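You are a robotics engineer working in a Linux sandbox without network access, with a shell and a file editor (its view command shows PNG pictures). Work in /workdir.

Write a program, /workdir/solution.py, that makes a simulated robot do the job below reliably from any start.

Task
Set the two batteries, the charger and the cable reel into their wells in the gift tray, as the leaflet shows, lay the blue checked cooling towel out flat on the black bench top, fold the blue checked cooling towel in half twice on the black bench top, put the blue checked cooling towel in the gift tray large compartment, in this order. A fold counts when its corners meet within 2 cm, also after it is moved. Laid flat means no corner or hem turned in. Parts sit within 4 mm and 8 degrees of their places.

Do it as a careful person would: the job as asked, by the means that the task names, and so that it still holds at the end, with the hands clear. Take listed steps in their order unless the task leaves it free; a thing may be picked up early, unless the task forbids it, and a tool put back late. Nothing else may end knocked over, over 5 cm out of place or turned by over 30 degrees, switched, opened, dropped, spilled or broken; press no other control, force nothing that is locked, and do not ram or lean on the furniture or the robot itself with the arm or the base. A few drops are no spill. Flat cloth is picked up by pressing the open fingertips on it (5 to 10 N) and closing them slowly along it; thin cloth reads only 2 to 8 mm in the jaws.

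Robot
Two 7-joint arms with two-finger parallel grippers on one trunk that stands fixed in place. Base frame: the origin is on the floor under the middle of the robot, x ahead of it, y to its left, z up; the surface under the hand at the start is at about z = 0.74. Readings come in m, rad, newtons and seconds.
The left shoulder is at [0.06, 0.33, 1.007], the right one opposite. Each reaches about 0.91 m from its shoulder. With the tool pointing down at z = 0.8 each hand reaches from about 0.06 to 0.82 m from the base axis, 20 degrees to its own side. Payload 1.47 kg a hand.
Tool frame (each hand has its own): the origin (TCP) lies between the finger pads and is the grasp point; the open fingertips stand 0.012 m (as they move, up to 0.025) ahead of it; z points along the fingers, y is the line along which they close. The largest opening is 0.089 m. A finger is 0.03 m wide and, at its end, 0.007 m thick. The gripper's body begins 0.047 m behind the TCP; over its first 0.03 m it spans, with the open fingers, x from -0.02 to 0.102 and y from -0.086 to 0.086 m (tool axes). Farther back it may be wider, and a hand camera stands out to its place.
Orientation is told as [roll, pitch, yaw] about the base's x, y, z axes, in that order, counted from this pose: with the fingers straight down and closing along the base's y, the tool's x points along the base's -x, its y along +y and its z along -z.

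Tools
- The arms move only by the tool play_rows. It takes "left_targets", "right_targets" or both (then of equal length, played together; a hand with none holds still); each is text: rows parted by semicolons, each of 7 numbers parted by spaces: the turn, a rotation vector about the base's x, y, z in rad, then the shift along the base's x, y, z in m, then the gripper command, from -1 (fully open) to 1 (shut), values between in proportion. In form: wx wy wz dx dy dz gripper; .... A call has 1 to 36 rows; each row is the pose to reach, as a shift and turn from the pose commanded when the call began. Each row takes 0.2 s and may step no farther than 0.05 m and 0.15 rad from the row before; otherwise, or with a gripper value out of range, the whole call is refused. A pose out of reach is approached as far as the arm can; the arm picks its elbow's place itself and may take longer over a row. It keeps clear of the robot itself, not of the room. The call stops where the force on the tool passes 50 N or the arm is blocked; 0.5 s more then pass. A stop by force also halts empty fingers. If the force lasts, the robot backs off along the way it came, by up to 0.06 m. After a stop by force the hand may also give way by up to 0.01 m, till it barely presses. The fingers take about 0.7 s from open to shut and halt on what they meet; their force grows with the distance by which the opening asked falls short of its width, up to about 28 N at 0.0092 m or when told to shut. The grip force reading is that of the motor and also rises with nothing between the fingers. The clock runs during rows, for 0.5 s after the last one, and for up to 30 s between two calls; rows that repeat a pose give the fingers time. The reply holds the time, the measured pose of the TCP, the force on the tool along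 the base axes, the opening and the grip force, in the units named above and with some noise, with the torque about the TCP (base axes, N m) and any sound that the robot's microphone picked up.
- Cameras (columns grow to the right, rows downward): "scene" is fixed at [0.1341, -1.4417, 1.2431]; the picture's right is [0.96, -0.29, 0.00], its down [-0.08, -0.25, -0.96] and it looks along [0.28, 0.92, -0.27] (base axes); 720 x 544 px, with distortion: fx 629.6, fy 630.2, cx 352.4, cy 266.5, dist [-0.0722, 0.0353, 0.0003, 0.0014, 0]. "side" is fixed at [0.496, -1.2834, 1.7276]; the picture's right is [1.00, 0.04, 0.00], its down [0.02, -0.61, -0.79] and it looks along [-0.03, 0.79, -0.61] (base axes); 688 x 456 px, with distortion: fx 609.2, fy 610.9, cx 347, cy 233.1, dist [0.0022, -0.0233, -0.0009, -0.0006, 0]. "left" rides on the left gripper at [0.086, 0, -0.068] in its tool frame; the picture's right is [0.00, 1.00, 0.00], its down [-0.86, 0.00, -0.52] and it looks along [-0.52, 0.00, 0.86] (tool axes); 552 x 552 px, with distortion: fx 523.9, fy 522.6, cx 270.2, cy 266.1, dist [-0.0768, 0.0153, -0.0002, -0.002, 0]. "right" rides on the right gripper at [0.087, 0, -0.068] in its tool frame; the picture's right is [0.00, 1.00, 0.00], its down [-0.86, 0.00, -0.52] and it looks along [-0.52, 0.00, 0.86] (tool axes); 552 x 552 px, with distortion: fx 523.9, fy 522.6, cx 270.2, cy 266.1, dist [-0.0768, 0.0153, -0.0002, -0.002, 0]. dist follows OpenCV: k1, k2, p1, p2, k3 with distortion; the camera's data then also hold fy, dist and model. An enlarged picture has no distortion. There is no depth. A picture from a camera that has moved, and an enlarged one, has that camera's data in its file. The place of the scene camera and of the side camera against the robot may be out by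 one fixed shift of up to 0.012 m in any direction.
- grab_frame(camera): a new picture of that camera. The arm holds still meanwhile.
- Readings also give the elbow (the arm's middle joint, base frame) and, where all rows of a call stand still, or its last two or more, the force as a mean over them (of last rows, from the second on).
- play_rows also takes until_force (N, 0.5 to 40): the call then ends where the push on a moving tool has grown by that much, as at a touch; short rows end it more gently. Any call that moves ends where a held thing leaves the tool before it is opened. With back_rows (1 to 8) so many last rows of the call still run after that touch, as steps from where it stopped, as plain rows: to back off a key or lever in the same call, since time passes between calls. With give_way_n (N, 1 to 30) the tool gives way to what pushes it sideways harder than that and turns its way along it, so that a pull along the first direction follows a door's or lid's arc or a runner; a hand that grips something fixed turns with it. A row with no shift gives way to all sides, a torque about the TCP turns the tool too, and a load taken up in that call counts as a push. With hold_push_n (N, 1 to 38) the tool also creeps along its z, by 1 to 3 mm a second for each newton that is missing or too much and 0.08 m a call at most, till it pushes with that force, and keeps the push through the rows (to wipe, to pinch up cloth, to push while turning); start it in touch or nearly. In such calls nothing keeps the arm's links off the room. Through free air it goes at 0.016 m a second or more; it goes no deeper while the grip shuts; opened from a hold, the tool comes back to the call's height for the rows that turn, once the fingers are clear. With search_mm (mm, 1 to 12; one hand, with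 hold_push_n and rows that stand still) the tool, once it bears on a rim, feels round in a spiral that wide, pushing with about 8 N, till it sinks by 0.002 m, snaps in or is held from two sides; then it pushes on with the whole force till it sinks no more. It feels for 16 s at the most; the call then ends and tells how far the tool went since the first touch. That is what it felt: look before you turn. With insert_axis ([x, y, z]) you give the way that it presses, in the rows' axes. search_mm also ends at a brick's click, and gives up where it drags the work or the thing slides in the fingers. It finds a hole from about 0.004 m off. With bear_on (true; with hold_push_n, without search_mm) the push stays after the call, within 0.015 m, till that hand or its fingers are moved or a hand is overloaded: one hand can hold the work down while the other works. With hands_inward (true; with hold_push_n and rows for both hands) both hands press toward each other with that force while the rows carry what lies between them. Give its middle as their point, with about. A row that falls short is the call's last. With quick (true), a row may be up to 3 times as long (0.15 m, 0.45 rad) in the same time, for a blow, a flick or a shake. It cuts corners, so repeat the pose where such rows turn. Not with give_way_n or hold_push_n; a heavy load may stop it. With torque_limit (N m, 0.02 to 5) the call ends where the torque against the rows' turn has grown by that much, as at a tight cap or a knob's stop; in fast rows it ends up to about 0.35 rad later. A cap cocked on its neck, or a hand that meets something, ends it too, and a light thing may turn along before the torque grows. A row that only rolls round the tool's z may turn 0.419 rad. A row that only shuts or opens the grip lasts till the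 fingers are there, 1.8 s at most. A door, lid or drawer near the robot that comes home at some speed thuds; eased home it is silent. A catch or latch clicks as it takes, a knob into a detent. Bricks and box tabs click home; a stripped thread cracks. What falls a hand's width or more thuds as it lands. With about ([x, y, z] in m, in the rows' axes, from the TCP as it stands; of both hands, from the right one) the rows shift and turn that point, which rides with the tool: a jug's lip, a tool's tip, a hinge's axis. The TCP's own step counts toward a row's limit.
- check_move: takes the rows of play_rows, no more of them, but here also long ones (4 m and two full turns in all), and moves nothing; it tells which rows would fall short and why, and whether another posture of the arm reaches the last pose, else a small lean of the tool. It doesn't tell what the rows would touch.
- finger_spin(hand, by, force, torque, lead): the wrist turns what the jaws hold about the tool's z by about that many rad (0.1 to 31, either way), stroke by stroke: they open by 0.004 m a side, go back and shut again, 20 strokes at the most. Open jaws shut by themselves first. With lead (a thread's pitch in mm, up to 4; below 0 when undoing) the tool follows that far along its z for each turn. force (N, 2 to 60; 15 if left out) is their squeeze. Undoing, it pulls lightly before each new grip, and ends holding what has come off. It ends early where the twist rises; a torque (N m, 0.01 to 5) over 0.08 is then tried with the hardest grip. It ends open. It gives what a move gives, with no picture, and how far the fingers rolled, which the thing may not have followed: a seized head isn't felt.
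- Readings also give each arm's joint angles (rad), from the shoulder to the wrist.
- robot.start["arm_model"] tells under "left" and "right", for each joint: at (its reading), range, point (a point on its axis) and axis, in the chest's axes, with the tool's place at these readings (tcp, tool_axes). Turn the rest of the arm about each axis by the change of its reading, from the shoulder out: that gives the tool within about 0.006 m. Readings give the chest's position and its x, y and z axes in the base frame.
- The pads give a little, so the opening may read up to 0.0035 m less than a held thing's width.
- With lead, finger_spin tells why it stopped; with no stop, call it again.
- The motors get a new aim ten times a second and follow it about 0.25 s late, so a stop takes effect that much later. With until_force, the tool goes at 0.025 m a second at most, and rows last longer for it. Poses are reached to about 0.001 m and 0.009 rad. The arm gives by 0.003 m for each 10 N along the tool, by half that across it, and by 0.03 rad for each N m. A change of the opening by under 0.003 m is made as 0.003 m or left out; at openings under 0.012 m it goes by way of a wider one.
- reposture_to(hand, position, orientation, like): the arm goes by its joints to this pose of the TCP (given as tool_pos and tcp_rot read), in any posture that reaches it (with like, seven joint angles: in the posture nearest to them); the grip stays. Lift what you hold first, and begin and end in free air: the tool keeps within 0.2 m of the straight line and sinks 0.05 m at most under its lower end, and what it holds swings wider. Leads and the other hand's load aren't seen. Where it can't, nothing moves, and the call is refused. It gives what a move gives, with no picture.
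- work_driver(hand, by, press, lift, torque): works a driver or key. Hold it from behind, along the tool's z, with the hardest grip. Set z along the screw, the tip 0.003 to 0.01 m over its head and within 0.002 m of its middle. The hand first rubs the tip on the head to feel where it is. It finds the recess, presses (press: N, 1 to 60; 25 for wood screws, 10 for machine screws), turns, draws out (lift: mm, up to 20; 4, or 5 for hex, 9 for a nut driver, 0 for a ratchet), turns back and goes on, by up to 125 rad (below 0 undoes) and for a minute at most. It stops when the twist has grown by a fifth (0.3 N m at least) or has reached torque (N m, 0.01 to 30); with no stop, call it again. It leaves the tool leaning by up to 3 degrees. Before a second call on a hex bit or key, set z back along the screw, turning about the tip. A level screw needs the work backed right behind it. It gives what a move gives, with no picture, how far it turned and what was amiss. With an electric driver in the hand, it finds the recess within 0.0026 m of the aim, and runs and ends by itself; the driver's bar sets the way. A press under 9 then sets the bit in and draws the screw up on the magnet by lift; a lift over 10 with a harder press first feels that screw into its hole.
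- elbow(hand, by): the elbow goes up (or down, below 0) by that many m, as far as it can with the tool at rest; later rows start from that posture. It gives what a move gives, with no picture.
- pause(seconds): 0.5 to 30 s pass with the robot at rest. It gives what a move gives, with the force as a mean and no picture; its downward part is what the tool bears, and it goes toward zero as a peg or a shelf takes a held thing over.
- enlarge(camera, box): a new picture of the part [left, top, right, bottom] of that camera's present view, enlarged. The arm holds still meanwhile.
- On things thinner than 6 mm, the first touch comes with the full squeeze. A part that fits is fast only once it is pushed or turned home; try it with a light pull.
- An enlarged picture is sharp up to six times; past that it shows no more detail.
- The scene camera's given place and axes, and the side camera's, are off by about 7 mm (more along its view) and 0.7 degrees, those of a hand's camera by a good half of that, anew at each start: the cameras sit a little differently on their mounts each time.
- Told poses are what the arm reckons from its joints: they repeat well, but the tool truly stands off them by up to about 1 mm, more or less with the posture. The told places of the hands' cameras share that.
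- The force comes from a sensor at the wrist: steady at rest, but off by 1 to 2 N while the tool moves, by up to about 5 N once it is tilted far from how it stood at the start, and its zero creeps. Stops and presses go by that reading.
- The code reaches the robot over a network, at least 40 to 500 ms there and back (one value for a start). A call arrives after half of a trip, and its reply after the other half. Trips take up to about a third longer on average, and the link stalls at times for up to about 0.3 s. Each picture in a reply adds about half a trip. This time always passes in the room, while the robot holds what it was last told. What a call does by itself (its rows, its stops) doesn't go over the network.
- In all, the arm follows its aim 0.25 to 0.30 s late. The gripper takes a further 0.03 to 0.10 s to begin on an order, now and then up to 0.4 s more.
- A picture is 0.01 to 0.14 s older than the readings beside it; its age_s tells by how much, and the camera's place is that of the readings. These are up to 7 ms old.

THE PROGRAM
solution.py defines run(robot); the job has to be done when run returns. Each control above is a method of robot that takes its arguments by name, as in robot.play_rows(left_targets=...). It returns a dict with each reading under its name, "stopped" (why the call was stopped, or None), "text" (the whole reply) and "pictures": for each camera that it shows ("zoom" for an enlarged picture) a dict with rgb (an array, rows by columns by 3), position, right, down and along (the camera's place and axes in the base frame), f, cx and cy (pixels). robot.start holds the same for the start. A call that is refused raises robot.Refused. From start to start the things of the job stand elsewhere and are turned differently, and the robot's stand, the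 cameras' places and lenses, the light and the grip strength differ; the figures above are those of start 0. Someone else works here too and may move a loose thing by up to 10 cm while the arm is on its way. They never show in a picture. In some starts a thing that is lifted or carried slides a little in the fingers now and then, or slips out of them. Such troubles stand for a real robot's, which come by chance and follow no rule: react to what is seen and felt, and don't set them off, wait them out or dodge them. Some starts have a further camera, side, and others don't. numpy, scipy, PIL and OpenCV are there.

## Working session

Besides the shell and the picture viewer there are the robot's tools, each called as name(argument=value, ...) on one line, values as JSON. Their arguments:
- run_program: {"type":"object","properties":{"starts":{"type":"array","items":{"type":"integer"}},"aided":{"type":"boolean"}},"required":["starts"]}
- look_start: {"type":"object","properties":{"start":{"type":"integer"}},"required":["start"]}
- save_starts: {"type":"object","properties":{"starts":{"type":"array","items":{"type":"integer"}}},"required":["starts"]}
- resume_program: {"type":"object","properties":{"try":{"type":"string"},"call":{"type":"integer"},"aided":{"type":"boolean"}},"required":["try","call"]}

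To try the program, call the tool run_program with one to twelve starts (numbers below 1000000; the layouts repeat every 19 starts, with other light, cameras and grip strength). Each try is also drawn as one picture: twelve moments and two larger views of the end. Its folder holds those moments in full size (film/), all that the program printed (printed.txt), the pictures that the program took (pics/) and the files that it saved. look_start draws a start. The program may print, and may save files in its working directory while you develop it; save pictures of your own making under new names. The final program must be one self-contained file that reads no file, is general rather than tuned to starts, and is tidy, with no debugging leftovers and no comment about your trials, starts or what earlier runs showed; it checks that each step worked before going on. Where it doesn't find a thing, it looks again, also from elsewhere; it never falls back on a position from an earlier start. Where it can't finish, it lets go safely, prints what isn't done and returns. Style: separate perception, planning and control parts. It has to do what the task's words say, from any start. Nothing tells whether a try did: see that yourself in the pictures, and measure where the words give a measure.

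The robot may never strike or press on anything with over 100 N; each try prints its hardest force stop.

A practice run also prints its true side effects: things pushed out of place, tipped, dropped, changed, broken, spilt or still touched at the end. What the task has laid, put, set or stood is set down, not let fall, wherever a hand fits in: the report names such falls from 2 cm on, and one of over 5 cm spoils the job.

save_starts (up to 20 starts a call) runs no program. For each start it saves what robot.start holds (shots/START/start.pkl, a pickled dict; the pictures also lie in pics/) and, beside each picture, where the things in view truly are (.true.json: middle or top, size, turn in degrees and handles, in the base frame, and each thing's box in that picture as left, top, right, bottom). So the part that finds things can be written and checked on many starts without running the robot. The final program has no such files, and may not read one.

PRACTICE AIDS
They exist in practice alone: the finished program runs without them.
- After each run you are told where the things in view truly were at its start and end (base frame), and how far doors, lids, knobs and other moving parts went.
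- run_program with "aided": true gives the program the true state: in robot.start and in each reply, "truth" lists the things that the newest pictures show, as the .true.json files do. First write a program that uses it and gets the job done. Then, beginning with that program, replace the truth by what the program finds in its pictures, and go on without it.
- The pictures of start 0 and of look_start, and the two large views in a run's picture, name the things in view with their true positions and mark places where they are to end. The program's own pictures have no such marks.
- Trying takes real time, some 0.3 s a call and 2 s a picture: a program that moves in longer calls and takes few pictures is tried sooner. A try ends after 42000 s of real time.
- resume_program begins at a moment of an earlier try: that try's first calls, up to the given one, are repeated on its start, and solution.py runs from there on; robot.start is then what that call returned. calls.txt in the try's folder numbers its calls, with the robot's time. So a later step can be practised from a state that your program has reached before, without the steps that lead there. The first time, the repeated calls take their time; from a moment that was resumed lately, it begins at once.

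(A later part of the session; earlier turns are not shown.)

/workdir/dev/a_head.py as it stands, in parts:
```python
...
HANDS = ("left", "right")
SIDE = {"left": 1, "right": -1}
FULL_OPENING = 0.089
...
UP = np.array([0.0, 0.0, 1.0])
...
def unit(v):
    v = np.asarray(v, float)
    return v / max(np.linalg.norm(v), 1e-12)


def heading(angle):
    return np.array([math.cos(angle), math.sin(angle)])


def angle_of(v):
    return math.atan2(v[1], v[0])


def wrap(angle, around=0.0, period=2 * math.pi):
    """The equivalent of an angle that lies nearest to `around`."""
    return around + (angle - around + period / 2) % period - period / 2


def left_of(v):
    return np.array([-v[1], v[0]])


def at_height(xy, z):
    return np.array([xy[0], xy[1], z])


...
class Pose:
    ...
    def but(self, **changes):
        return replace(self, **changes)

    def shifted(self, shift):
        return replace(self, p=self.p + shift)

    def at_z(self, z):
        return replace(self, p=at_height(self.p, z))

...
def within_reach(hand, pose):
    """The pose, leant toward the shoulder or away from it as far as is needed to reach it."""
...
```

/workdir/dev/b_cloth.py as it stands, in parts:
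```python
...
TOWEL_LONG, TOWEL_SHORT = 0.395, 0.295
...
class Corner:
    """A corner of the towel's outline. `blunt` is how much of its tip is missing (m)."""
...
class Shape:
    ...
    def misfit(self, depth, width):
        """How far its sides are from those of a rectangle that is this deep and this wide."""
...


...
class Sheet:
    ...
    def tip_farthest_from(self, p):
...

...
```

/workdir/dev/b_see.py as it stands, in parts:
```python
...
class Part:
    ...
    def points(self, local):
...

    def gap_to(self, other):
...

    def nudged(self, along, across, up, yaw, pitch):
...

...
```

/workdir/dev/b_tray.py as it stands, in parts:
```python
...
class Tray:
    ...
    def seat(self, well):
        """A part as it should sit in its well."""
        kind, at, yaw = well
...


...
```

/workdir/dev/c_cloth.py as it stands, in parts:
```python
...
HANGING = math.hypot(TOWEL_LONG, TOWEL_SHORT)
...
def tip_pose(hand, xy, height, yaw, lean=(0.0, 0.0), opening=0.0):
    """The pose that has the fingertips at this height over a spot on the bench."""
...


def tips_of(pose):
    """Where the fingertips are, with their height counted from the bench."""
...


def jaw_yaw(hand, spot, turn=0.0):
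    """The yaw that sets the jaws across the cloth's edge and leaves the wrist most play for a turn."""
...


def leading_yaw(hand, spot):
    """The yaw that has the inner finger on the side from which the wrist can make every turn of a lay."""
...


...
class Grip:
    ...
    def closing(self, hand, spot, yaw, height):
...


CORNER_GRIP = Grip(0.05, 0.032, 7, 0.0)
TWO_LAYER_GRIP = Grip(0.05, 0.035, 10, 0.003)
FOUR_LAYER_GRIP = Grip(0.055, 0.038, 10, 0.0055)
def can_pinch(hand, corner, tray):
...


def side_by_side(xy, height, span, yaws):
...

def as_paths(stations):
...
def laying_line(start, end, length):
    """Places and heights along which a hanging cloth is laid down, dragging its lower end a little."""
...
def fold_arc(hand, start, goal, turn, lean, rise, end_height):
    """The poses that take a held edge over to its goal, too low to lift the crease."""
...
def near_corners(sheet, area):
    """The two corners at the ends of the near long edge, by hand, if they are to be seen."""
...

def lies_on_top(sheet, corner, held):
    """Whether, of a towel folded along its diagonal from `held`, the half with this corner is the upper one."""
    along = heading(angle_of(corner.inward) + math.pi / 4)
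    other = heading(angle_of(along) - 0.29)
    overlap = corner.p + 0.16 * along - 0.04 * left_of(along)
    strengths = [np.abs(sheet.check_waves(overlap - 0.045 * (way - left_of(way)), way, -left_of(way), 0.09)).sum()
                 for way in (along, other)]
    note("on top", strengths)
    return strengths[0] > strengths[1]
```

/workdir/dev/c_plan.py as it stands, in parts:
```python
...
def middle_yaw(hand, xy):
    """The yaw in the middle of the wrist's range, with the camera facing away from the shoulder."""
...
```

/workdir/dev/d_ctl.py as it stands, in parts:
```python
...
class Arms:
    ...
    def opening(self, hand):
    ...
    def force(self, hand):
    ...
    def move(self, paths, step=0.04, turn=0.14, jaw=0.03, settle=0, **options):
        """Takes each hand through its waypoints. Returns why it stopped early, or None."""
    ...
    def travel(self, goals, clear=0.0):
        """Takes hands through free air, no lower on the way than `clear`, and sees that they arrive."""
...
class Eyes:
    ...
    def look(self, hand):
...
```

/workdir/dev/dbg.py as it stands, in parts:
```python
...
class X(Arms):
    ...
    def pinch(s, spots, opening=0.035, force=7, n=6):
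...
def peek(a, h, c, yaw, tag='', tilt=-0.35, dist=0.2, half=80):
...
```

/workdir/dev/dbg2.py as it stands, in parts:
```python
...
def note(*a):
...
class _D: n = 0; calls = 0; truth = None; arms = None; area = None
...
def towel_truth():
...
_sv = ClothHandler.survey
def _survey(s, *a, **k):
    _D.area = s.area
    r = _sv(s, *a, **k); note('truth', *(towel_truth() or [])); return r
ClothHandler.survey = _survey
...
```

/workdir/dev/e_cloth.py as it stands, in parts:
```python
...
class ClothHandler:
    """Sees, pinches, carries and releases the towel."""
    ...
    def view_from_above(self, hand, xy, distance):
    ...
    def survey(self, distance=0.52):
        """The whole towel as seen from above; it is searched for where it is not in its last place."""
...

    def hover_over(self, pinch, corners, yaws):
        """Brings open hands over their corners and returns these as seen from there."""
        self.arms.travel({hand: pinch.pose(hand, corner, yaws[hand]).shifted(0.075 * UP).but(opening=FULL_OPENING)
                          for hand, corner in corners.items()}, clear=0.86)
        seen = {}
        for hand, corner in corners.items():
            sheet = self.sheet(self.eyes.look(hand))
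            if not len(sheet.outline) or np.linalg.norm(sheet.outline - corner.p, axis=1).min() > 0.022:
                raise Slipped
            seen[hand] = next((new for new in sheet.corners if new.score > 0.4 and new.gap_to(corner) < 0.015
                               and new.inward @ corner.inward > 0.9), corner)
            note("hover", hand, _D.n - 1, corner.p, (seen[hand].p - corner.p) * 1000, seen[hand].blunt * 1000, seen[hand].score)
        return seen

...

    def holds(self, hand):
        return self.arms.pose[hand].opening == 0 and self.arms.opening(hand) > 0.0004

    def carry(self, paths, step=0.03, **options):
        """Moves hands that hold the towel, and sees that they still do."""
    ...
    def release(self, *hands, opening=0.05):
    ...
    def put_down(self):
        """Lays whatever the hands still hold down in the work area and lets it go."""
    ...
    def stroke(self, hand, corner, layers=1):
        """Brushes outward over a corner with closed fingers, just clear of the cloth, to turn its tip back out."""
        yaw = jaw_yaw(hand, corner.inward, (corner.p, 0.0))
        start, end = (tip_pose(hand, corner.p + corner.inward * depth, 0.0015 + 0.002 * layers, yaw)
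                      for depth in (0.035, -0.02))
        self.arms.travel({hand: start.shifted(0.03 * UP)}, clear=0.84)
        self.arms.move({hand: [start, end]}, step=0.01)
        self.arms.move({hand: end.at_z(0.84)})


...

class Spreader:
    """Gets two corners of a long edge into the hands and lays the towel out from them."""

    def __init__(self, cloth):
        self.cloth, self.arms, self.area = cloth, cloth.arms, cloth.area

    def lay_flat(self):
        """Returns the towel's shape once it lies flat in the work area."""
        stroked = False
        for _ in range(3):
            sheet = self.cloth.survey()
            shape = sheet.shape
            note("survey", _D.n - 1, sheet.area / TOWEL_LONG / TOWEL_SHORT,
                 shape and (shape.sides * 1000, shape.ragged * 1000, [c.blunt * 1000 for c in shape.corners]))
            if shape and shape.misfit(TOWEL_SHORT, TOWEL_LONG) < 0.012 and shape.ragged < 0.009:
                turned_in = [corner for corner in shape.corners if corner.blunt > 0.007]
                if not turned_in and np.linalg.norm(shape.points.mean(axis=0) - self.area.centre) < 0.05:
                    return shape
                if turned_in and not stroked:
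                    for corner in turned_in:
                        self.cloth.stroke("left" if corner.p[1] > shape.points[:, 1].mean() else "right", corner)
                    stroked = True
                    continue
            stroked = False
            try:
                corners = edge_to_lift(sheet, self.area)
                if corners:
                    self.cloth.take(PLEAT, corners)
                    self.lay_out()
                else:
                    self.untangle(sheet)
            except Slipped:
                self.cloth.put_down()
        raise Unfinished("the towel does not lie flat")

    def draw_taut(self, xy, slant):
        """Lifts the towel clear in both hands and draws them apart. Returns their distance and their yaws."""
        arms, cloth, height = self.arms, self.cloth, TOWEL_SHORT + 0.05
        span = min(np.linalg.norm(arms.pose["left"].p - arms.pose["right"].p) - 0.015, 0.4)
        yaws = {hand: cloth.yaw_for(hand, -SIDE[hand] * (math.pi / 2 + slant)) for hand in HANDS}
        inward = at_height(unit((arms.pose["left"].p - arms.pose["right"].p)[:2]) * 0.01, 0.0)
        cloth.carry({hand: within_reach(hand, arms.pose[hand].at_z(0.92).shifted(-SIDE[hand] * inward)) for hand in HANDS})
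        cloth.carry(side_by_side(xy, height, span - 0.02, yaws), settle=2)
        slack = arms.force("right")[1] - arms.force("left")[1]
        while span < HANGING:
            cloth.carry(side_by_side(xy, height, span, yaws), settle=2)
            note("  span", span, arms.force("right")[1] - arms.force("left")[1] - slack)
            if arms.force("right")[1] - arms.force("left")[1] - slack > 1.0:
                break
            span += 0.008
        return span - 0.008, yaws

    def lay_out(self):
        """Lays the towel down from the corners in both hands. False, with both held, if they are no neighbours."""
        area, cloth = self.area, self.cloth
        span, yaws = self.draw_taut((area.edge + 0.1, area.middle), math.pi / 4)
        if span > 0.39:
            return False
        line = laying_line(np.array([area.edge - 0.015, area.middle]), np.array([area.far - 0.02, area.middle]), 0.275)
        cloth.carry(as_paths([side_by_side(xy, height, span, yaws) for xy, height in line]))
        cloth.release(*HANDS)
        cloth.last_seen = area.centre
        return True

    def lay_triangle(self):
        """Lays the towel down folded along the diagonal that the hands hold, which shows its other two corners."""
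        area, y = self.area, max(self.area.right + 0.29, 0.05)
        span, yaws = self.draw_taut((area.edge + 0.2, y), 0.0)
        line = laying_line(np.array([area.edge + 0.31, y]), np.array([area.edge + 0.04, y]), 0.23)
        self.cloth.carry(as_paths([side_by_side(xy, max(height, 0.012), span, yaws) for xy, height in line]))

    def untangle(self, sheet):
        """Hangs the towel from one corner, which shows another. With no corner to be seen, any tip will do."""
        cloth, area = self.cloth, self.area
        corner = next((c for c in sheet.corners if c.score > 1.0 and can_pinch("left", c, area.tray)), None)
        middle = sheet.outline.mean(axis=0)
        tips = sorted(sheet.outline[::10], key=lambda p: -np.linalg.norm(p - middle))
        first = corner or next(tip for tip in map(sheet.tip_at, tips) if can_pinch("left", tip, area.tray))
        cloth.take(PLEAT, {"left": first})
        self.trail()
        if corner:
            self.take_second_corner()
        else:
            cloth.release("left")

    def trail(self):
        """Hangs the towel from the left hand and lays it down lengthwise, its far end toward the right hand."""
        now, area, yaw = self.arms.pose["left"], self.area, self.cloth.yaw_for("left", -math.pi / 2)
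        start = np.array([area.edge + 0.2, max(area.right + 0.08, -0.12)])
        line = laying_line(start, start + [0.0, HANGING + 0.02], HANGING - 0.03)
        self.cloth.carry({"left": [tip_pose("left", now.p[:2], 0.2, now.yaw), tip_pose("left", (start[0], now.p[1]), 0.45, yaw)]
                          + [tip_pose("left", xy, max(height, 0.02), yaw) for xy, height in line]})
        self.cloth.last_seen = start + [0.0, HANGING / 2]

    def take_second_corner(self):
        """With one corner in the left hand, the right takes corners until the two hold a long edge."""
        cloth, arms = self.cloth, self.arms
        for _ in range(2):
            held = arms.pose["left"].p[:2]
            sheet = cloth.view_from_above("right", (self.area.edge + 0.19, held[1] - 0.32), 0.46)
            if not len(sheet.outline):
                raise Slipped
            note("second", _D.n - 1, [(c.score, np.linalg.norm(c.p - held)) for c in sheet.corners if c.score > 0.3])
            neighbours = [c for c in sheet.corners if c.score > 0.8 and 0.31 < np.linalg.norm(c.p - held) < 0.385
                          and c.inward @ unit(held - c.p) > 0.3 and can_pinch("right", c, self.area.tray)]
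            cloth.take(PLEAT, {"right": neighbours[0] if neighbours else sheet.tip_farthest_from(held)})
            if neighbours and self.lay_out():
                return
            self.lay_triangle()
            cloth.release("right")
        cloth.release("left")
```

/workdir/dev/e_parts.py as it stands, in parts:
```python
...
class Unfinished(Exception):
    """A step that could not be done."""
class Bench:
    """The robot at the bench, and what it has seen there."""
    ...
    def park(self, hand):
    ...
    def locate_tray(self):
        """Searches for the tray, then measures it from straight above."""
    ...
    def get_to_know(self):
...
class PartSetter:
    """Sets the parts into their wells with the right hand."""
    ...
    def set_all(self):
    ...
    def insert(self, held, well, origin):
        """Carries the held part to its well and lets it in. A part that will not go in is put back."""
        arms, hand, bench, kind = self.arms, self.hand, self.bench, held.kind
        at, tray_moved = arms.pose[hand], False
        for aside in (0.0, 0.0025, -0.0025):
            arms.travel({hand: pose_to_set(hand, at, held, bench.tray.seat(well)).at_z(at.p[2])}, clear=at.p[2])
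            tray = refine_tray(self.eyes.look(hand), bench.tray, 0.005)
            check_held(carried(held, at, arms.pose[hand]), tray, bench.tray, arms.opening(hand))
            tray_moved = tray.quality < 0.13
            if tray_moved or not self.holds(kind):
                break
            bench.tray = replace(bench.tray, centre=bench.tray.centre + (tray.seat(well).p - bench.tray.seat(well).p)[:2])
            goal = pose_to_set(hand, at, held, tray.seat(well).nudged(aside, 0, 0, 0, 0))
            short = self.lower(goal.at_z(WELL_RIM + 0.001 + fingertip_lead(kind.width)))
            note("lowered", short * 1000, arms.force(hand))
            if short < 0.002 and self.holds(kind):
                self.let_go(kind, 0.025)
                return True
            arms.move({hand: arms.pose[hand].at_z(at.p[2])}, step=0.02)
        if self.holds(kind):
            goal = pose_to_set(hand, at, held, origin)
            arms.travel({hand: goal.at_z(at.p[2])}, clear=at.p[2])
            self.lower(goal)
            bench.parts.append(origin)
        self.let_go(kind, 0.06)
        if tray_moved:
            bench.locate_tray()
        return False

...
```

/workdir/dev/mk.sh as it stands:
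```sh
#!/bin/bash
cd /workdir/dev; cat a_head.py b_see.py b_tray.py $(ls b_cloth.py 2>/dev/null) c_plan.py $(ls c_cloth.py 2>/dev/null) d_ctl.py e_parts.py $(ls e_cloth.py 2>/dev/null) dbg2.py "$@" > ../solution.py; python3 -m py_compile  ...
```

```bash
cd /workdir/dev; sed -i 's/overlap = corner.p + 0.16 \* along - 0.04 \* left_of(along)/overlap = corner.p + 0.15 * along - 0.08 * left_of(along)/' c_cloth.py
python3 - <<'E'
s=open('e_cloth.py').read()
i=s.index('    def hover_over'); j=s.index('    def holds')
s=s[:i]+'''    def hover_over(self, grip, spots, yaws):
        """Brings open hands over spots on the towel's edge and returns these as seen from there."""
        self.arms.travel({hand: grip.start(hand, spot, yaws[hand]).shifted(0.075 * UP).but(opening=FULL_OPENING)
                          for hand, spot in spots.items()}, clear=0.86)
        seen = {}
        for hand, spot in spots.items():
            sheet = self.sheet(self.eyes.look(hand))
            if not len(sheet.outline) or np.linalg.norm(sheet.outline - spot.p, axis=1).min() > 0.022:
                raise Slipped
            seen[hand] = next((new for new in sheet.corners if new.score > 0.4 and new.gap_to(spot) < 0.015
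                               and new.inward @ spot.inward > 0.9), spot)
            note("hover", hand, _D.n - 1, spot.p, (seen[hand].p - spot.p) * 1000, seen[hand].blunt * 1000, seen[hand].score)
        return seen

    def take(self, grip, spots, yaws):
        """Pinches the towel at spots on its edge and lifts them a little. Returns the hands' poses at the pinch."""
        arms = self.arms
        spots = self.hover_over(grip, spots, yaws)
        starts = {hand: grip.start(hand, spot, yaws[hand]) for hand, spot in spots.items()}
        arms.move({hand: [pose.shifted(0.02 * UP), pose] for hand, pose in starts.items()}, step=0.02)
        arms.move({hand: arms.pose[hand] for hand in spots}, settle=2, hold_push_n=grip.push)
        arms.move({hand: grip.closing(hand, spot, yaws[hand], tips_of(arms.pose[hand])[2])
                   for hand, spot in spots.items()}, hold_push_n=grip.push)
        note("closed", *[(arms.opening(hand) * 1000, arms.force(hand)) for hand in spots])
        arms.move({hand: arms.pose[hand].shifted(0.002 * UP) for hand in spots})
        arms.move({hand: arms.pose[hand].but(opening=0.0) for hand in spots})
        note("pinched", *[arms.opening(hand) * 1000 for hand in spots])
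        pinched = {hand: arms.pose[hand] for hand in spots}
        self.carry({hand: tip_pose(hand, tips_of(pose) + at_height(spots[hand].inward * 0.003, 0.0), 0.025, pose.yaw)
                    for hand, pose in pinched.items()})
        self.facing.update({hand: wrap(yaws[hand] - angle_of(spot.inward), period=2 * math.pi) for hand, spot in spots.items()})
        return pinched

    def yaw_for(self, hand, inner):
        """The yaw that has a hand's inner finger on the given side."""
        return wrap(inner + self.facing[hand], middle_yaw(hand, self.area.centre))

'''+s[j:]
s=s.replace("wrap(yaws[hand] - angle_of(spot.inward), period=2 * math.pi)","yaws[hand] - angle_of(spot.inward)")
s=s.replace("yaw = jaw_yaw(hand, corner.inward, (corner.p, 0.0))","yaw = jaw_yaw(hand, corner)")
s=s[:s.index('class Spreader:')]+'''class Spreader:
    """Gets two corners of a long edge into the hands and lays the towel out from them."""

    def __init__(self, cloth):
        self.cloth, self.arms, self.area = cloth, cloth.arms, cloth.area

    def lay_flat(self):
        """Returns the towel's shape once it lies flat in the work area."""
        stroked = False
        for _ in range(LAPS):
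            sheet = self.cloth.survey()
            shape = sheet.shape
            if shape and shape.misfit(TOWEL_SHORT, TOWEL_LONG) < 0.012 and shape.ragged < 0.009:
                doubtful = [corner for corner in shape.corners if corner.blunt > (0.0105 if stroked else 0.006)]
                if not doubtful and np.linalg.norm(shape.points.mean(axis=0) - self.area.centre) < 0.05:
                    return shape
                if doubtful and not stroked:
                    for corner in doubtful:
                        self.cloth.stroke("left" if corner.p[1] > shape.points[:, 1].mean() else "right", corner)
                    stroked = True
                    continue
            stroked = False
            try:
                corners = near_corners(sheet, self.area)
                if corners:
                    self.turn_over(corners)
                else:
                    self.untangle(sheet)
            except Slipped:
                self.cloth.put_down()
        raise Unfinished("the towel does not lie flat")

    def draw_taut(self, xy, inner):
        """Lifts the towel clear in both hands and draws them apart. Returns their distance and their yaws."""
        arms, cloth, height = self.arms, self.cloth, TOWEL_SHORT + 0.05
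        apart = (arms.pose["left"].p - arms.pose["right"].p)[:2]
        span = min(np.linalg.norm(apart) - 0.02, 0.42)
        yaws = {hand: cloth.yaw_for(hand, inner[hand]) for hand in HANDS}
        closer = at_height(unit(apart) * 0.012, 0.0)
        cloth.carry({hand: within_reach(hand, arms.pose[hand].at_z(0.92).shifted(-SIDE[hand] * closer)) for hand in HANDS})
        cloth.carry(side_by_side(xy, height, span - 0.025, yaws), settle=2)
        slack = arms.force("right")[1] - arms.force("left")[1]
        while span < HANGING:
            cloth.carry(side_by_side(xy, height, span, yaws), settle=2)
            note("  span", span, arms.force("right")[1] - arms.force("left")[1] - slack)
            if arms.force("right")[1] - arms.force("left")[1] - slack > 1.0:
                break
            span += 0.008
        return span - 0.008, yaws

    def lay_out(self, left_inner):
        """Lays the towel down from the corners in both hands. False, with both held, if they are no neighbours."""
        area, cloth = self.area, self.cloth
        span, yaws = self.draw_taut((area.edge + 0.1, area.middle), {"left": left_inner, "right": -math.pi / 4})
        if span > 0.39:
            return False
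        line = laying_line(np.array([area.edge - 0.015, area.middle]), np.array([area.far - 0.02, area.middle]), 0.275)
        cloth.carry(as_paths([side_by_side(xy, height, span, yaws) for xy, height in line]))
        cloth.release(*HANDS)
        cloth.last_seen = area.centre
        return True

    def turn_over(self, corners):
        """Takes the near corners and lays the towel out anew, face down, with these at the far side."""
        self.cloth.take(CORNER_GRIP, corners, {hand: leading_yaw(hand, corner) for hand, corner in corners.items()})
        if not self.lay_out(math.pi / 4):
            raise Slipped

    def lay_triangle(self):
        """Lays the towel down folded along the diagonal that the hands hold, which shows its other two corners."""
        area, y = self.area, max(self.area.right + 0.29, 0.05)
        span, yaws = self.draw_taut((area.edge + 0.1, y), {"left": -math.pi / 2, "right": math.pi / 2})
        line = laying_line(np.array([area.edge + 0.03, y]), np.array([area.edge + 0.3, y]), 0.23)
        self.cloth.carry(as_paths([side_by_side(xy, max(height, 0.012), span, yaws) for xy, height in line]))

    def untangle(self, sheet):
        """Hangs the towel from one corner, which shows another. With no corner to be seen, any tip will do."""
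        cloth, area = self.cloth, self.area
        corner = next((c for c in sheet.corners if c.score > 1.0 and can_pinch("left", c, area.tray)), None)
        middle = sheet.outline.mean(axis=0)
        tips = sorted(sheet.outline[::10], key=lambda p: -np.linalg.norm(p - middle))
        first = corner or next(tip for tip in map(sheet.tip_at, tips) if can_pinch("left", tip, area.tray))
        note("first", bool(corner))
        cloth.take(CORNER_GRIP, {"left": first}, {"left": leading_yaw("left", first)})
        self.trail()
        if corner:
            self.take_second_corner()
        else:
            cloth.release("left")

    def trail(self):
        """Hangs the towel from the left hand and lays it down lengthwise, its far end toward the right hand."""
        now, area, yaw = self.arms.pose["left"], self.area, self.cloth.yaw_for("left", -math.pi / 2)
        start = np.array([area.edge + 0.2, max(area.right + 0.08, -0.12)])
        line = laying_line(start, start + [0.0, HANGING], HANGING - 0.04)
        self.cloth.carry({"left": [tip_pose("left", now.p[:2], 0.2, now.yaw), tip_pose("left", (start[0], now.p[1]), 0.45, yaw)]
                          + [tip_pose("left", xy, max(height, 0.02), yaw) for xy, height in line]})
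        self.cloth.last_seen = start + [0.0, HANGING / 2]

    def take_second_corner(self):
        """With one corner in the left hand, the right takes corners until the two hold a long edge."""
        cloth, arms = self.cloth, self.arms
        for _ in range(3):
            held = arms.pose["left"].p[:2]
            sheet = cloth.view_from_above("right", (self.area.edge + 0.17, held[1] - 0.31), 0.46)
            if not len(sheet.outline):
                raise Slipped
            note("second", _D.n - 1, [(c.score, np.linalg.norm(c.p - held)) for c in sheet.corners if c.score > 0.3], *(towel_truth() or []))
            neighbour = next((c for c in sheet.corners if c.score > 0.8 and 0.325 < np.linalg.norm(c.p - held) < 0.39
                              and c.inward @ heading(angle_of(held - c.p) - math.pi / 4) > 0.9
                              and can_pinch("right", c, self.area.tray)), None)
            if neighbour:
                cloth.take(CORNER_GRIP, {"right": neighbour}, {"right": leading_yaw("right", neighbour)})
                if self.lay_out(math.pi / 4 if lies_on_top(sheet, neighbour) else -0.75 * math.pi):
                    return
            else:
                tip = sheet.tip_farthest_from(held)
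                cloth.take(CORNER_GRIP, {"right": tip}, {"right": jaw_yaw("right", tip)})
            self.lay_triangle()
            cloth.release("right")
        cloth.release("left")


# ---------------------------------------------------------------- the job: folding and packing the towel

class Folder:
    """Folds the flat towel twice and puts it in the tray."""

    def __init__(self, cloth):
        self.cloth, self.arms, self.area = cloth, cloth.arms, cloth.area

    def fold_lengthwise(self, shape):
        """Takes the far corners onto the near ones."""
        near_right, far_right, far_left, near_left = shape.corners
        spots, targets = {"left": far_left, "right": far_right}, {"left": near_left, "right": near_right}
        turns = {hand: -SIDE[hand] * math.pi / 2 for hand in HANDS}
        starts = self.cloth.take(CORNER_GRIP, spots, {hand: jaw_yaw(hand, spots[hand], turns[hand]) for hand in HANDS})
        self.cloth.carry({hand: fold_arc(hand, starts[hand], target.p + target.inward * FOLD1, turns[hand],
                                         -0.1 * target.inward, 0.11, 0.012) for hand, target in targets.items()}, step=0.02)
        peek(self.cloth, "over")
        self.cloth.release(*HANDS, opening=0.04)
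        self.cloth.last_seen = (shape.points.mean(axis=0) + (near_left.p + near_right.p) / 2) / 2
        return self.cloth.survey(0.45).shape

    def fold_across(self, shape):
        """Takes the left end, both layers of it, onto the right end."""
        near_right, far_right, far_left, near_left = shape.points
        spot = Corner(near_left + 0.055 * unit(far_left - near_left), left_of(unit(near_left - far_left)))
        inward = left_of(unit(far_right - near_right))
        goal = near_right + 0.055 * unit(far_right - near_right) + FOLD2 * inward
        start = self.cloth.take(TWO_LAYER_GRIP, {"left": spot}, {"left": jaw_yaw("left", spot)})["left"]
        self.cloth.carry({"left": fold_arc("left", start, goal, wrap(angle_of(-inward) - angle_of(spot.inward)),
                                           -0.3 * inward, 0.155, 0.02)}, step=0.025)
        peek(self.cloth, "over")
        self.cloth.release("left", opening=0.04)
        self.cloth.last_seen = (shape.points.mean(axis=0) + (near_right + far_right) / 2) / 2
        return self.cloth.survey(0.35).shape

    def put_in_tray(self, shape):
        """Hangs the folded towel from its open end and lays it in the large compartment, toward the robot."""
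        cloth, arms, bench = self.cloth, self.arms, self.cloth.bench
        near_right, far_right = shape.points[:2]
        spot = Corner(near_right + 0.055 * unit(far_right - near_right), left_of(unit(far_right - near_right)))
        bench.park("left")
        bench.locate_tray()
        tray = bench.tray
        start = cloth.take(FOUR_LAYER_GRIP, {"right": spot}, {"right": wrap(angle_of(spot.inward) + math.pi / 2, -math.pi)})["right"]
        peek(cloth, "lifted", "right")
        origin, yaw = tips_of(start)[:2], wrap(tray.yaw + math.pi / 2, start.yaw - math.pi / 2)
        path = [tip_pose("right", origin + spot.inward * ahead, height, start.yaw) for ahead, height in ((0.05, 0.13), (0.1, 0.25))]
        along = heading(tray.yaw)
        end = tray.points([-0.068, 0.049 + 0.018, 0.0])[:2]
        cloth.carry({"right": path + [tip_pose("right", end + 0.175 * along, 0.24, yaw)]}, step=0.025, settle=3)
        cloth.carry({"right": [tip_pose("right", end + ahead * along, height, yaw, -tip * along) for ahead, height, tip in (
            (0.175, 0.18, 0.0), (0.14, 0.15, 0.2), (0.07, 0.1, 0.3), (0.018, 0.05, 0.3), (0.0, 0.024, 0.3))]}, step=0.02)
        peek(cloth, "laid", "right")
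        cloth.release("right", opening=0.04)
        cloth.view_from_above("right", tray.points([0.0, 0.049, 0.0])[:2], 0.33)
        note("packed", _D.n - 1, tray.centre, *(towel_truth() or []))
LAPS, FOLD1, FOLD2 = 5, 0.03, 0.035
'''
open('e_cloth.py','w').write(s)
s=open('c_cloth.py').read()
s=s.replace("def lies_on_top(sheet, corner, held):","def lies_on_top(sheet, corner):").replace("folded along its diagonal from `held`, the half with this corner","folded along a diagonal, the half with its near right corner")
open('c_cloth.py','w').write(s)
s=open('dbg2.py').read()
s=s.replace("""r = _sv(s, *a, **k); note('truth', *(towel_truth() or [])); return r""","""r = _sv(s, *a, **k); sh = r.shape
    note('survey', _D.n - 1, 'call', _D.calls, r.area / TOWEL_LONG / TOWEL_SHORT, sh and ((sh.sides * 1000).round(), round(sh.ragged * 1000), [round(c.blunt * 1000) for c in sh.corners]), *(towel_truth() or [])); return r""")
s+='''def peek(cloth, tag, hand='left'):
    cloth.eyes.look(hand); note(tag, _D.n - 1, *(towel_truth() or []), *[(tips_of(cloth.arms.pose[h]), cloth.arms.force(h)) for h in HANDS if cloth.holds(h)])
class Counting:
    def __init__(s, robot): s._r = robot
    def __getattr__(s, n):
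        v = getattr(s._r, n)
        if n in ('start', 'Refused'): return v
        def f(**k):
            _D.calls += 1; return v(**k)
        return f
'''
open('dbg2.py','w').write(s)
s=open('e_parts.py').read()
s=s.replace("""        for aside in (0.0, 0.0025, -0.0025):
""","""        for aside in ((0, 0), (0.002, 0), (-0.002, 0), (0, 0.0018), (0, -0.0018), (0.0015, 0.0015), (-0.0015, -0.0015)):
""").replace("tray.seat(well).nudged(aside, 0, 0, 0, 0))","tray.seat(well)).shifted(at_height(aside, 0.0))")
open('e_parts.py','w').write(s)
E
grep -n "def nudged" -A6 b_see.py
cat > x5.py <<'E'
def run(robot):
    b = Bench(Counting(robot)); c = None
    try:
        b.get_to_know()
        PartSetter(b).set_all()
        c = ClothHandler(b); note('edge', c.area.edge, c.area.middle)
        pickle.dump((b.tray.centre, b.tray.yaw, b.eyes.mount, c.area.edge), open('state.pkl', 'wb'))
        shape = Spreader(c).lay_flat()
        f = Folder(c)
        for step in (f.fold_lengthwise, f.fold_across, f.put_in_tray):
            if shape is None: break
            note('==', step.__name__)
            shape = step(shape)
    except (Unfinished, Slipped) as e:
        note('END', repr(e))
        if c: c.survey()
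E
./mk.sh x5.py
```

```text
117:    def nudged(self, along, across, up, yaw, pitch):
118-        shift = at_height(along * heading(self.yaw) + across * left_of(heading(self.yaw)), up)
119-        return replace(self, p=self.p + shift, yaw=self.yaw + yaw, pitch=self.pitch + pitch)
120-
121-    def outline_errors(self, view, swell):
122-        """How far, in pixels, the seen outline stands out from the expected one all around."""
123-        extents = view.slopes(self.points(self.kind.hull)) @ COMPASS.T
```

run_program(starts=[0,1,3,7,11,12,14,18], aided=true)

```text
start 0: the program ran to its end; ended at 503 s after 248 calls; force stops 0; side effects: none; picture: runs/029_start0/film.png
truly, at the start (base frame, m): gift battery middle [0.278, 0.015, 0.749], turned 154.0 degrees; gift battery middle [0.258, -0.27, 0.749], turned -28.0 degrees; charger middle [0.265, -0.406, 0.751], turned -78.0 degrees; cable reel middle [0.434, -0.031, 0.749], turned -34.0 degrees; blue checked cooling towel middle [0.558, 0.331, 0.759], its own corners [[0.511, 0.412, 0.741], [0.466, 0.367, 0.741], [0.682, 0.285, 0.746], [0.694, 0.401, 0.741]], 30% lying open; black bench top top [0.57, 0.03, 0.74], turned 90.0 degrees; gift tray large compartment top [0.46, -0.241, 0.744], turned -90.0 degrees; gift tray middle [0.46, -0.29, 0.755], turned -90.0 degrees; leaflet middle [0.734, -0.309, 0.873], turned -87.0 degrees
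truly, at the end (base frame, m): gift battery middle [0.366, -0.389, 0.754], turned 0.0 degrees; gift battery middle [0.407, -0.389, 0.754], turned 0.0 degrees; charger middle [0.468, -0.389, 0.755], turned -90.0 degrees; cable reel middle [0.539, -0.389, 0.753], turned -34.0 degrees; blue checked cooling towel middle [0.461, -0.235, 0.751], its own corners [[0.375, -0.172, 0.746], [0.372, -0.174, 0.745], [0.369, -0.179, 0.761], [0.356, -0.197, 0.746]], 24% lying open; black bench top top [0.57, 0.03, 0.74], turned 90.0 degrees; gift tray large compartment top [0.46, -0.241, 0.744], turned -90.0 degrees; gift tray middle [0.46, -0.29, 0.755], turned -90.0 degrees; leaflet middle [0.734, -0.309, 0.873], turned -87.0 degrees

start 1: the program ran to its end; ended at 501 s after 284 calls; force stops 1, the hardest at 60 N; side effects: none; picture: runs/029_start1/film.png
truly, at the start (base frame, m): gift battery middle [0.539, -0.101, 0.749], turned 150.0 degrees; gift battery middle [0.404, -0.262, 0.749], turned -50.0 degrees; charger middle [0.418, -0.407, 0.751], turned -82.0 degrees; cable reel middle [0.51, 0.066, 0.749], turned -112.0 degrees; blue checked cooling towel middle [0.574, 0.339, 0.76], its own corners [[0.513, 0.396, 0.742], [0.474, 0.321, 0.741], [0.713, 0.323, 0.746], [0.672, 0.421, 0.741]], 24% lying open; black bench top top [0.72, -0.02, 0.74], turned 90.0 degrees; gift tray large compartment top [0.61, -0.291, 0.744], turned -90.0 degrees; gift tray middle [0.61, -0.34, 0.755], turned -90.0 degrees
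truly, at the end (base frame, m): gift battery middle [0.566, -0.425, 0.754], turned 3.0 degrees; gift battery middle [0.606, -0.421, 0.753], turned 4.0 degrees; charger middle [0.629, -0.41, 0.763], turned -87.0 degrees; cable reel middle [0.51, 0.066, 0.749], turned -112.0 degrees; blue checked cooling towel middle [0.574, 0.339, 0.76], its own corners [[0.513, 0.396, 0.742], [0.474, 0.321, 0.741], [0.713, 0.323, 0.746], [0.672, 0.421, 0.741]], 24% lying open; black bench top top [0.72, -0.02, 0.74], turned 90.0 degrees; gift tray large compartment top [0.653, -0.272, 0.744], turned -87.0 degrees; gift tray middle [0.655, -0.32, 0.755], turned -87.0 degrees; leaflet middle [0.874, -0.263, 0.873], turned -87.0 degrees

start 3: the program ran to its end; ended at 543 s after 248 calls; force stops 0; side effects: none; picture: runs/029_start3/film.png
truly, at the start (base frame, m): gift battery middle [0.286, -0.175, 0.749], turned 32.0 degrees; gift battery middle [0.322, -0.037, 0.749], turned 176.0 degrees; charger middle [0.314, -0.354, 0.751], turned 91.0 degrees; cable reel middle [0.31, 0.077, 0.749], turned -21.0 degrees; blue checked cooling towel middle [0.591, 0.446, 0.757], its own corners [[0.529, 0.506, 0.741], [0.492, 0.44, 0.741], [0.719, 0.453, 0.742], [0.753, 0.472, 0.741]], 29% lying open; black bench top top [0.62, 0.13, 0.74], turned 90.0 degrees; gift tray large compartment top [0.51, -0.141, 0.744], turned -90.0 degrees; gift tray middle [0.51, -0.19, 0.755], turned -90.0 degrees; leaflet middle [0.849, -0.127, 0.873], turned -93.0 degrees
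truly, at the end (base frame, m): gift battery middle [0.458, -0.289, 0.754], turned 0.0 degrees; gift battery middle [0.416, -0.288, 0.754], turned 0.0 degrees; charger middle [0.519, -0.288, 0.755], turned -90.0 degrees; cable reel middle [0.59, -0.289, 0.753], turned -55.0 degrees; blue checked cooling towel middle [0.517, -0.135, 0.751], its own corners [[0.429, -0.058, 0.745], [0.428, -0.075, 0.747], [0.42, -0.106, 0.758], [0.404, -0.094, 0.753]], 24% lying open; black bench top top [0.62, 0.13, 0.74], turned 90.0 degrees; gift tray large compartment top [0.51, -0.14, 0.744], turned -90.0 degrees; gift tray middle [0.51, -0.189, 0.755], turned -90.0 degrees; leaflet middle [0.849, -0.127, 0.873], turned -93.0 degrees

start 7: the program ran to its end; ended at 461 s after 296 calls; force stops 0; side effects: none; picture: runs/029_start7/film.png
truly, at the start (base frame, m): gift battery middle [0.409, 0.118, 0.749], turned -82.0 degrees; gift battery middle [0.265, -0.27, 0.749], turned -175.0 degrees; charger middle [0.384, -0.498, 0.751], turned 147.0 degrees; cable reel middle [0.284, -0.079, 0.749], turned -93.0 degrees; blue checked cooling towel middle [0.419, 0.325, 0.758], its own corners [[0.397, 0.416, 0.741], [0.326, 0.383, 0.741], [0.5, 0.247, 0.741], [0.558, 0.369, 0.741]], 27% lying open; black bench top top [0.57, 0.03, 0.74], turned 90.0 degrees; gift tray large compartment top [0.46, -0.241, 0.744], turned -90.0 degrees; gift tray middle [0.46, -0.29, 0.755], turned -90.0 degrees; leaflet middle [0.78, -0.241, 0.873], turned -100.0 degrees
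truly, at the end (base frame, m): gift battery middle [0.367, -0.392, 0.754], turned 0.0 degrees; gift battery middle [0.407, -0.391, 0.753], turned 0.0 degrees; charger middle [0.469, -0.39, 0.765], turned -90.0 degrees; cable reel middle [0.284, -0.079, 0.749], turned -93.0 degrees; blue checked cooling towel middle [0.419, 0.325, 0.758], its own corners [[0.397, 0.416, 0.741], [0.326, 0.383, 0.741], [0.5, 0.247, 0.741], [0.558, 0.369, 0.741]], 27% lying open; black bench top top [0.57, 0.03, 0.74], turned 90.0 degrees; gift tray large compartment top [0.461, -0.243, 0.744], turned -90.0 degrees; gift tray middle [0.461, -0.292, 0.755], turned -90.0 degrees; leaflet middle [0.78, -0.241, 0.873], turned -100.0 degrees

start 11: the program ran to its end; ended at 592 s after 300 calls; force stops 0; side effects: none; picture: runs/029_start11/film.png
truly, at the start (base frame, m): gift battery middle [0.49, -0.01, 0.749], turned -141.0 degrees; gift battery middle [0.355, -0.306, 0.749], turned -179.0 degrees; charger middle [0.358, -0.419, 0.751], turned -47.0 degrees; cable reel middle [0.409, 0.049, 0.749], turned -171.0 degrees; blue checked cooling towel middle [0.617, 0.351, 0.758], its own corners [[0.564, 0.42, 0.741], [0.512, 0.369, 0.741], [0.723, 0.357, 0.741], [0.75, 0.43, 0.741]], 32% lying open; black bench top top [0.67, 0.03, 0.74], turned 90.0 degrees; gift tray large compartment top [0.56, -0.241, 0.744], turned -90.0 degrees; gift tray middle [0.56, -0.29, 0.755], turned -90.0 degrees
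truly, at the end (base frame, m): gift battery middle [0.467, -0.39, 0.754], turned 0.0 degrees; gift battery middle [0.507, -0.389, 0.753], turned 0.0 degrees; charger middle [0.569, -0.389, 0.755], turned -90.0 degrees; cable reel middle [0.641, -0.39, 0.753], turned -177.0 degrees; blue checked cooling towel middle [0.555, 0.172, 0.743], its own corners [[0.613, -0.028, 0.741], [0.472, 0.106, 0.755], [0.58, 0.412, 0.741], [0.378, 0.221, 0.741]], 65% lying open; black bench top top [0.67, 0.03, 0.74], turned 90.0 degrees; gift tray large compartment top [0.56, -0.241, 0.744], turned -90.0 degrees; gift tray middle [0.56, -0.29, 0.755], turned -90.0 degrees

start 12: the program ran to its end; ended at 663 s after 324 calls; force stops 0; side effects: none; picture: runs/029_start12/film.png
truly, at the start (base frame, m): gift battery middle [0.34, -0.268, 0.749], turned 11.0 degrees; gift battery middle [0.418, -0.079, 0.749], turned -89.0 degrees; charger middle [0.367, -0.394, 0.751], turned -54.0 degrees; cable reel middle [0.383, 0.064, 0.749], turned 15.0 degrees; blue checked cooling towel middle [0.627, 0.29, 0.757], its own corners [[0.604, 0.367, 0.741], [0.526, 0.345, 0.741], [0.735, 0.192, 0.741], [0.791, 0.271, 0.741]], 30% lying open; black bench top top [0.67, 0.03, 0.74], turned 90.0 degrees; gift tray large compartment top [0.56, -0.241, 0.744], turned -90.0 degrees; gift tray middle [0.56, -0.29, 0.755], turned -90.0 degrees; leaflet middle [0.831, -0.193, 0.873], turned -83.0 degrees
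truly, at the end (base frame, m): gift battery middle [0.508, -0.39, 0.754], turned 0.0 degrees; gift battery middle [0.467, -0.389, 0.753], turned -1.0 degrees; charger middle [0.568, -0.389, 0.755], turned -91.0 degrees; cable reel middle [0.641, -0.389, 0.753], turned 0.0 degrees; blue checked cooling towel middle [0.571, -0.25, 0.755], its own corners [[0.482, -0.194, 0.761], [0.466, -0.178, 0.76], [0.477, -0.172, 0.758], [0.623, -0.296, 0.75]], 26% lying open; black bench top top [0.67, 0.03, 0.74], turned 90.0 degrees; gift tray large compartment top [0.56, -0.241, 0.744], turned -90.0 degrees; gift tray middle [0.56, -0.29, 0.755], turned -90.0 degrees; leaflet middle [0.831, -0.193, 0.873], turned -83.0 degrees

start 14: the program ran to its end; ended at 325 s after 198 calls; force stops 0; side effects: none; picture: runs/029_start14/film.png
truly, at the start (base frame, m): gift battery middle [0.526, 0.14, 0.749], turned 128.0 degrees; gift battery middle [0.4, 0.003, 0.749], turned -158.0 degrees; charger middle [0.355, -0.36, 0.751], turned -145.0 degrees; cable reel middle [0.369, -0.113, 0.749], turned -49.0 degrees; blue checked cooling towel middle [0.56, 0.375, 0.76], its own corners [[0.518, 0.443, 0.741], [0.476, 0.4, 0.741], [0.687, 0.356, 0.741], [0.681, 0.423, 0.746]], 24% lying open; black bench top top [0.67, 0.08, 0.74], turned 90.0 degrees; gift tray large compartment top [0.56, -0.191, 0.744], turned -90.0 degrees; gift tray middle [0.56, -0.24, 0.755], turned -90.0 degrees
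truly, at the end (base frame, m): gift battery middle [0.509, -0.338, 0.754], turned 0.0 degrees; gift battery middle [0.467, -0.34, 0.754], turned 0.0 degrees; charger middle [0.568, -0.34, 0.755], turned -90.0 degrees; cable reel middle [0.463, -0.219, 0.753], turned -22.0 degrees; blue checked cooling towel middle [0.56, 0.375, 0.76], its own corners [[0.518, 0.443, 0.741], [0.476, 0.4, 0.741], [0.687, 0.356, 0.741], [0.681, 0.423, 0.746]], 24% lying open; black bench top top [0.67, 0.08, 0.74], turned 90.0 degrees; gift tray large compartment top [0.56, -0.191, 0.744], turned -90.0 degrees; gift tray middle [0.56, -0.24, 0.755], turned -90.0 degrees; leaflet middle [0.832, -0.09, 0.873], turned -85.0 degrees

start 18: the program ran to its end; ended at 650 s after 281 calls; force stops 0; side effects: none; picture: runs/029_start18/film.png
truly, at the start (base frame, m): gift battery middle [0.581, -0.198, 0.749], turned -75.0 degrees; gift battery middle [0.354, -0.401, 0.749], turned 2.0 degrees; charger middle [0.384, -0.48, 0.751], turned 60.0 degrees; cable reel middle [0.451, -0.26, 0.749], turned 124.0 degrees; blue checked cooling towel middle [0.544, 0.193, 0.755], its own corners [[0.497, 0.253, 0.741], [0.434, 0.2, 0.741], [0.674, 0.188, 0.741], [0.699, 0.255, 0.741]], 31% lying open; black bench top top [0.67, -0.17, 0.74], turned 90.0 degrees; gift tray large compartment top [0.56, -0.441, 0.744], turned -90.0 degrees; gift tray middle [0.56, -0.49, 0.755], turned -90.0 degrees
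truly, at the end (base frame, m): gift battery middle [0.465, -0.589, 0.754], turned 0.0 degrees; gift battery middle [0.506, -0.589, 0.754], turned 0.0 degrees; charger middle [0.566, -0.59, 0.755], turned -90.0 degrees; cable reel middle [0.639, -0.589, 0.753], turned 124.0 degrees; blue checked cooling towel middle [0.584, -0.429, 0.756], its own corners [[0.479, -0.366, 0.745], [0.65, -0.344, 0.753], [0.476, -0.391, 0.751], [0.472, -0.382, 0.765]], 24% lying open; black bench top top [0.67, -0.17, 0.74], turned 90.0 degrees; gift tray large compartment top [0.559, -0.441, 0.744], turned -90.0 degrees; gift tray middle [0.559, -0.49, 0.755], turned -90.0 degrees; leaflet middle [0.878, -0.497, 0.873], turned -86.0 degrees
```

```bash
cd /workdir/runs; for s in 1 7 14; do echo "=== $s"; cut -c1-170 029_start$s/log.txt | head -60; done
```

```text
=== 1
mount cable reel [-1.6 -6.7  8.2 -4.3  2.2 -1.6] [0.6 0.6 0.4 0.2 0.6 0.5 0.5]
mount cable reel [-3.5 -4.4  2.6 -1.   6.2 -2.4] [0.7 0.4 1.  1.4 0.3 0.7 0.7]
< get_to_know snap 21 t 92 real 71 None
held bat 23 [-1.2  0.4  0.6] 2 o 0.018 tray [-0.1 -0.5] 0.247
lowered -0.398 [-0.1  0.2 -0.1]
seated 0.561
< try_to_set snap 24 t 121 real 95 True
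held bat 26 [-0.5  0.3  0.2] 2 o 0.018 tray [0.5 0.1] 0.258
lowered 0.202 [-0.1  0.  -0.4]
seated 0.561
< try_to_set snap 27 t 148 real 117 True
STOP stopped in row 8 (right hand): the held thing left the tool; the commanded pose is now the measured one 164.900 [ 0.621 -0.439  0.813]
held cha 29 [-40.8   9.2 -29.8] 36 o 0.016 tray [ 0.  -0.3] 0.280
< try_to_set snap 30 t 168 real 134 False
< try_to_set snap 44 t 222 real 179 False
< try_to_set snap 56 t 264 real 216 False
< try_to_set snap 66 t 287 real 240 False
< try_to_set snap 80 t 339 real 281 False
< try_to_set snap 94 t 396 real 326 False
< try_to_set snap 106 t 441 real 365 False
SHORT right [ 0.596 -0.365  0.751] -3.197 [0. 0.] [ 0.597 -0.372  0.768] -3.228 [-0.018  0.054] (-0.894 0.784 0.934 1.918 -0.899 0.894 0.606)
STOP stopped in row 2 (right hand): the force on the tool passed its limit at 60 N (the readings are from after the stop); the commanded pose is now the measured one 458.
SHORT right [ 0.596 -0.365  0.751] -3.197 [0. 0.] [ 0.597 -0.375  0.768] -3.230 [-0.018  0.04 ] (-0.038 0.510 -0.037 1.976 -0.033 0.637 0.044)
SHORT right [ 0.453 -0.42   1.137] -3.142 [-0.544 -0.   ] [ 0.451 -0.41   1.121] -3.099 [-0.521 -0.039] (-0.127 -0.654 -0.120 2.365 0.105 0.930 -0.325)
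< try_to_set snap 120 t 500 real 417 False
END Unfinished('the charger is not in its well')
=== 7
mount cable reel [ 1.2  2.8 -0.4  2.6  3.6  8.2] [0.4 0.3 0.4 0.2 0.4 0.4 0.3]
mount cable reel [ 3.4 -1.5  3.3  6.9  2.5  9.9] [0.4 0.5 0.9 0.6 0.4 0.4 0.6]
< get_to_know snap 21 t 97 real 76 None
held bat 23 [ 0.5 -1.5 -1.9] 0 o 0.018 tray [0.5 0. ] 0.273
lowered -0.098 [ 0.3  0.  -0.2]
seated 0.061
< try_to_set snap 24 t 126 real 100 True
held bat 26 [-0.5  0.1  0. ] 1 o 0.018 tray [ 0.2 -0.3] 0.293
lowered 0.402 [ 0.2  0.  -0.2]
seated 0.661
< try_to_set snap 27 t 156 real 126 True
held cha 29 [  0.2  -2.1 -13.2] 3 o 0.036 tray [0. 0.] 0.324
lowered 17.427 [ 0.3 -0.1 -0.4]
held cha 30 [  1.   -1.7 -12.7] 4 o 0.036 tray [-0.  -0.3] 0.300
lowered 18.427 [ 0.4 -0.3  0.2]
held cha 31 [  0.4  -2.  -12.6] 4 o 0.036 tray [ 0.3 -0.2] 0.320
lowered 9.127 [ 0.2 -0.1  1.3]
held cha 32 [  0.   -2.4 -12.5] 4 o 0.036 tray [ 0.  -0.8] 0.331
STOP stopped in row 3 (right hand): the held thing left the tool; the commanded pose is now the measured one 190.900 [ 0.469 -0.389  0.792]
lowered 12.227 [ 0.  -0.1 -0.2]
held cha 33 [ -1.3   0.6 -37.3] 0 o 0.016 tray [ 0.1 -0.1] 0.280
< try_to_set snap 34 t 197 real 166 False
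held cha 37 [ 0.1 -3.4  5.1] 0 o 0.036 tray [ 0.4 -0.1] 0.342
lowered 11.327 [ 0.  -0.6  0.3]
held cha 38 [-0.9 -3.3  5. ] 0 o 0.036 tray [ 0.4 -0.1] 0.315
lowered 11.327 [0.1 0.1 0.9]
held cha 39 [-0.8 -3.8  4.8] 0 o 0.036 tray [-0.2  0. ] 0.338
lowered 11.327 [0.1 0.  0.4]
held cha 40 [-0.4 -4.   4.5] 0 o 0.036 tray [ 0.  -0.2] 0.317
lowered 10.827 [ 0.2 -0.3 -0.4]
held cha 41 [-0.2 -2.   5. ] 0 o 0.036 tray [ 0.3 -0.1] 0.312
lowered 11.327 [ 0.  -0.6  0.7]
held cha 42 [-0.  -4.1  4.8] 0 o 0.036 tray [ 0.6 -0.1] 0.328
lowered 10.927 [ 0.2 -0.5  0.6]
held cha 43 [-0.2 -3.4  4.9] 1 o 0.036 tray [0.1 0. ] 0.304
lowered 10.927 [ 0.  -0.2  0.6]
< try_to_set snap 44 t 265 real 233 False
STOP stopped in row 1 (right hand): the held thing left the tool; the commanded pose is now the measured one 283.600 [ 0.469 -0.387  0.823]
held cha 49 [ -0.5  -2.9 -27.7] 22 o 0.016 tray [0.6 0.3] 0.318
< try_to_set snap 50 t 287 real 253 False
< try_to_set snap 61 t 325 real 282 False
< try_to_set snap 71 t 351 real 305 False
< try_to_set snap 82 t 388 real 337 False
< try_to_set snap 92 t 424 real 370 False
< try_to_set snap 103 t 460 real 401 False
END Unfinished('the charger is not in its well')
=== 14
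mount cable reel [-1.6  4.3  1.5  8.8  3.  -1.1] [0.4 0.3 0.2 0.3 0.5 0.3 0.4]
mount cable reel [ 1.7 -3.2 -1.2 -3.5  3.9 -0. ] [0.5 0.4 0.9 0.7 0.4 0.6 0.7]
< get_to_know snap 20 t 97 real 72 None
held bat 22 [-0.8 -0.3 -2.6] 0 o 0.018 tray [-0.2  0. ] 0.233
lowered 0.302 [ 0.  -0.1 -0.2]
seated 0.261
< try_to_set snap 23 t 132 real 100 True
held bat 25 [-0.2  1.4  0.3] 2 o 0.018 tray [ 0.9 -0.4] 0.285
lowered 0.302 [-0.2  0.1 -0.4]
seated 0.161
< try_to_set snap 26 t 163 real 126 True
held cha 28 [ 0.9 -1.9 -0.4] 0 o 0.036 tray [ 0.1 -0.1] 0.278
lowered 4.527 [-0.2  0.4 -0.1]
held cha 29 [ 0.3 -0.9  0.1] 0 o 0.036 tray [0.  0.3] 0.285
lowered 5.827 [-0.1  0.   0.3]
held cha 30 [ 0.1 -1.2 -0.4] 0 o 0.036 tray [0. 0.] 0.289
lowered -0.073 [-0.1  0.  -0.3]
seated -0.339
< try_to_set snap 31 t 205 real 165 True
STOP stopped in row 9 (right hand): the held thing left the tool; the commanded pose is now the measured one 234.400 [ 0.53  -0.269  0.811]
held cab 37 [-177.9  120.9  -37.7] 0 o 0.026 tray [-1. -0.] 0.300
< try_to_set snap 38 t 240 real 191 False
< try_to_set snap 41 t 259 real 205 False
< try_to_set snap 43 t 270 real 214 False
< try_to_set snap 45 t 281 real 222 False
< try_to_set snap 47 t 292 real 231 False
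< try_to_set snap 49 t 303 real 239 False
< try_to_set snap 51 t 314 real 246 False
< try_to_set snap 53 t 325 real 254 False
END Unfinished('the cable reel is not in its well')
```

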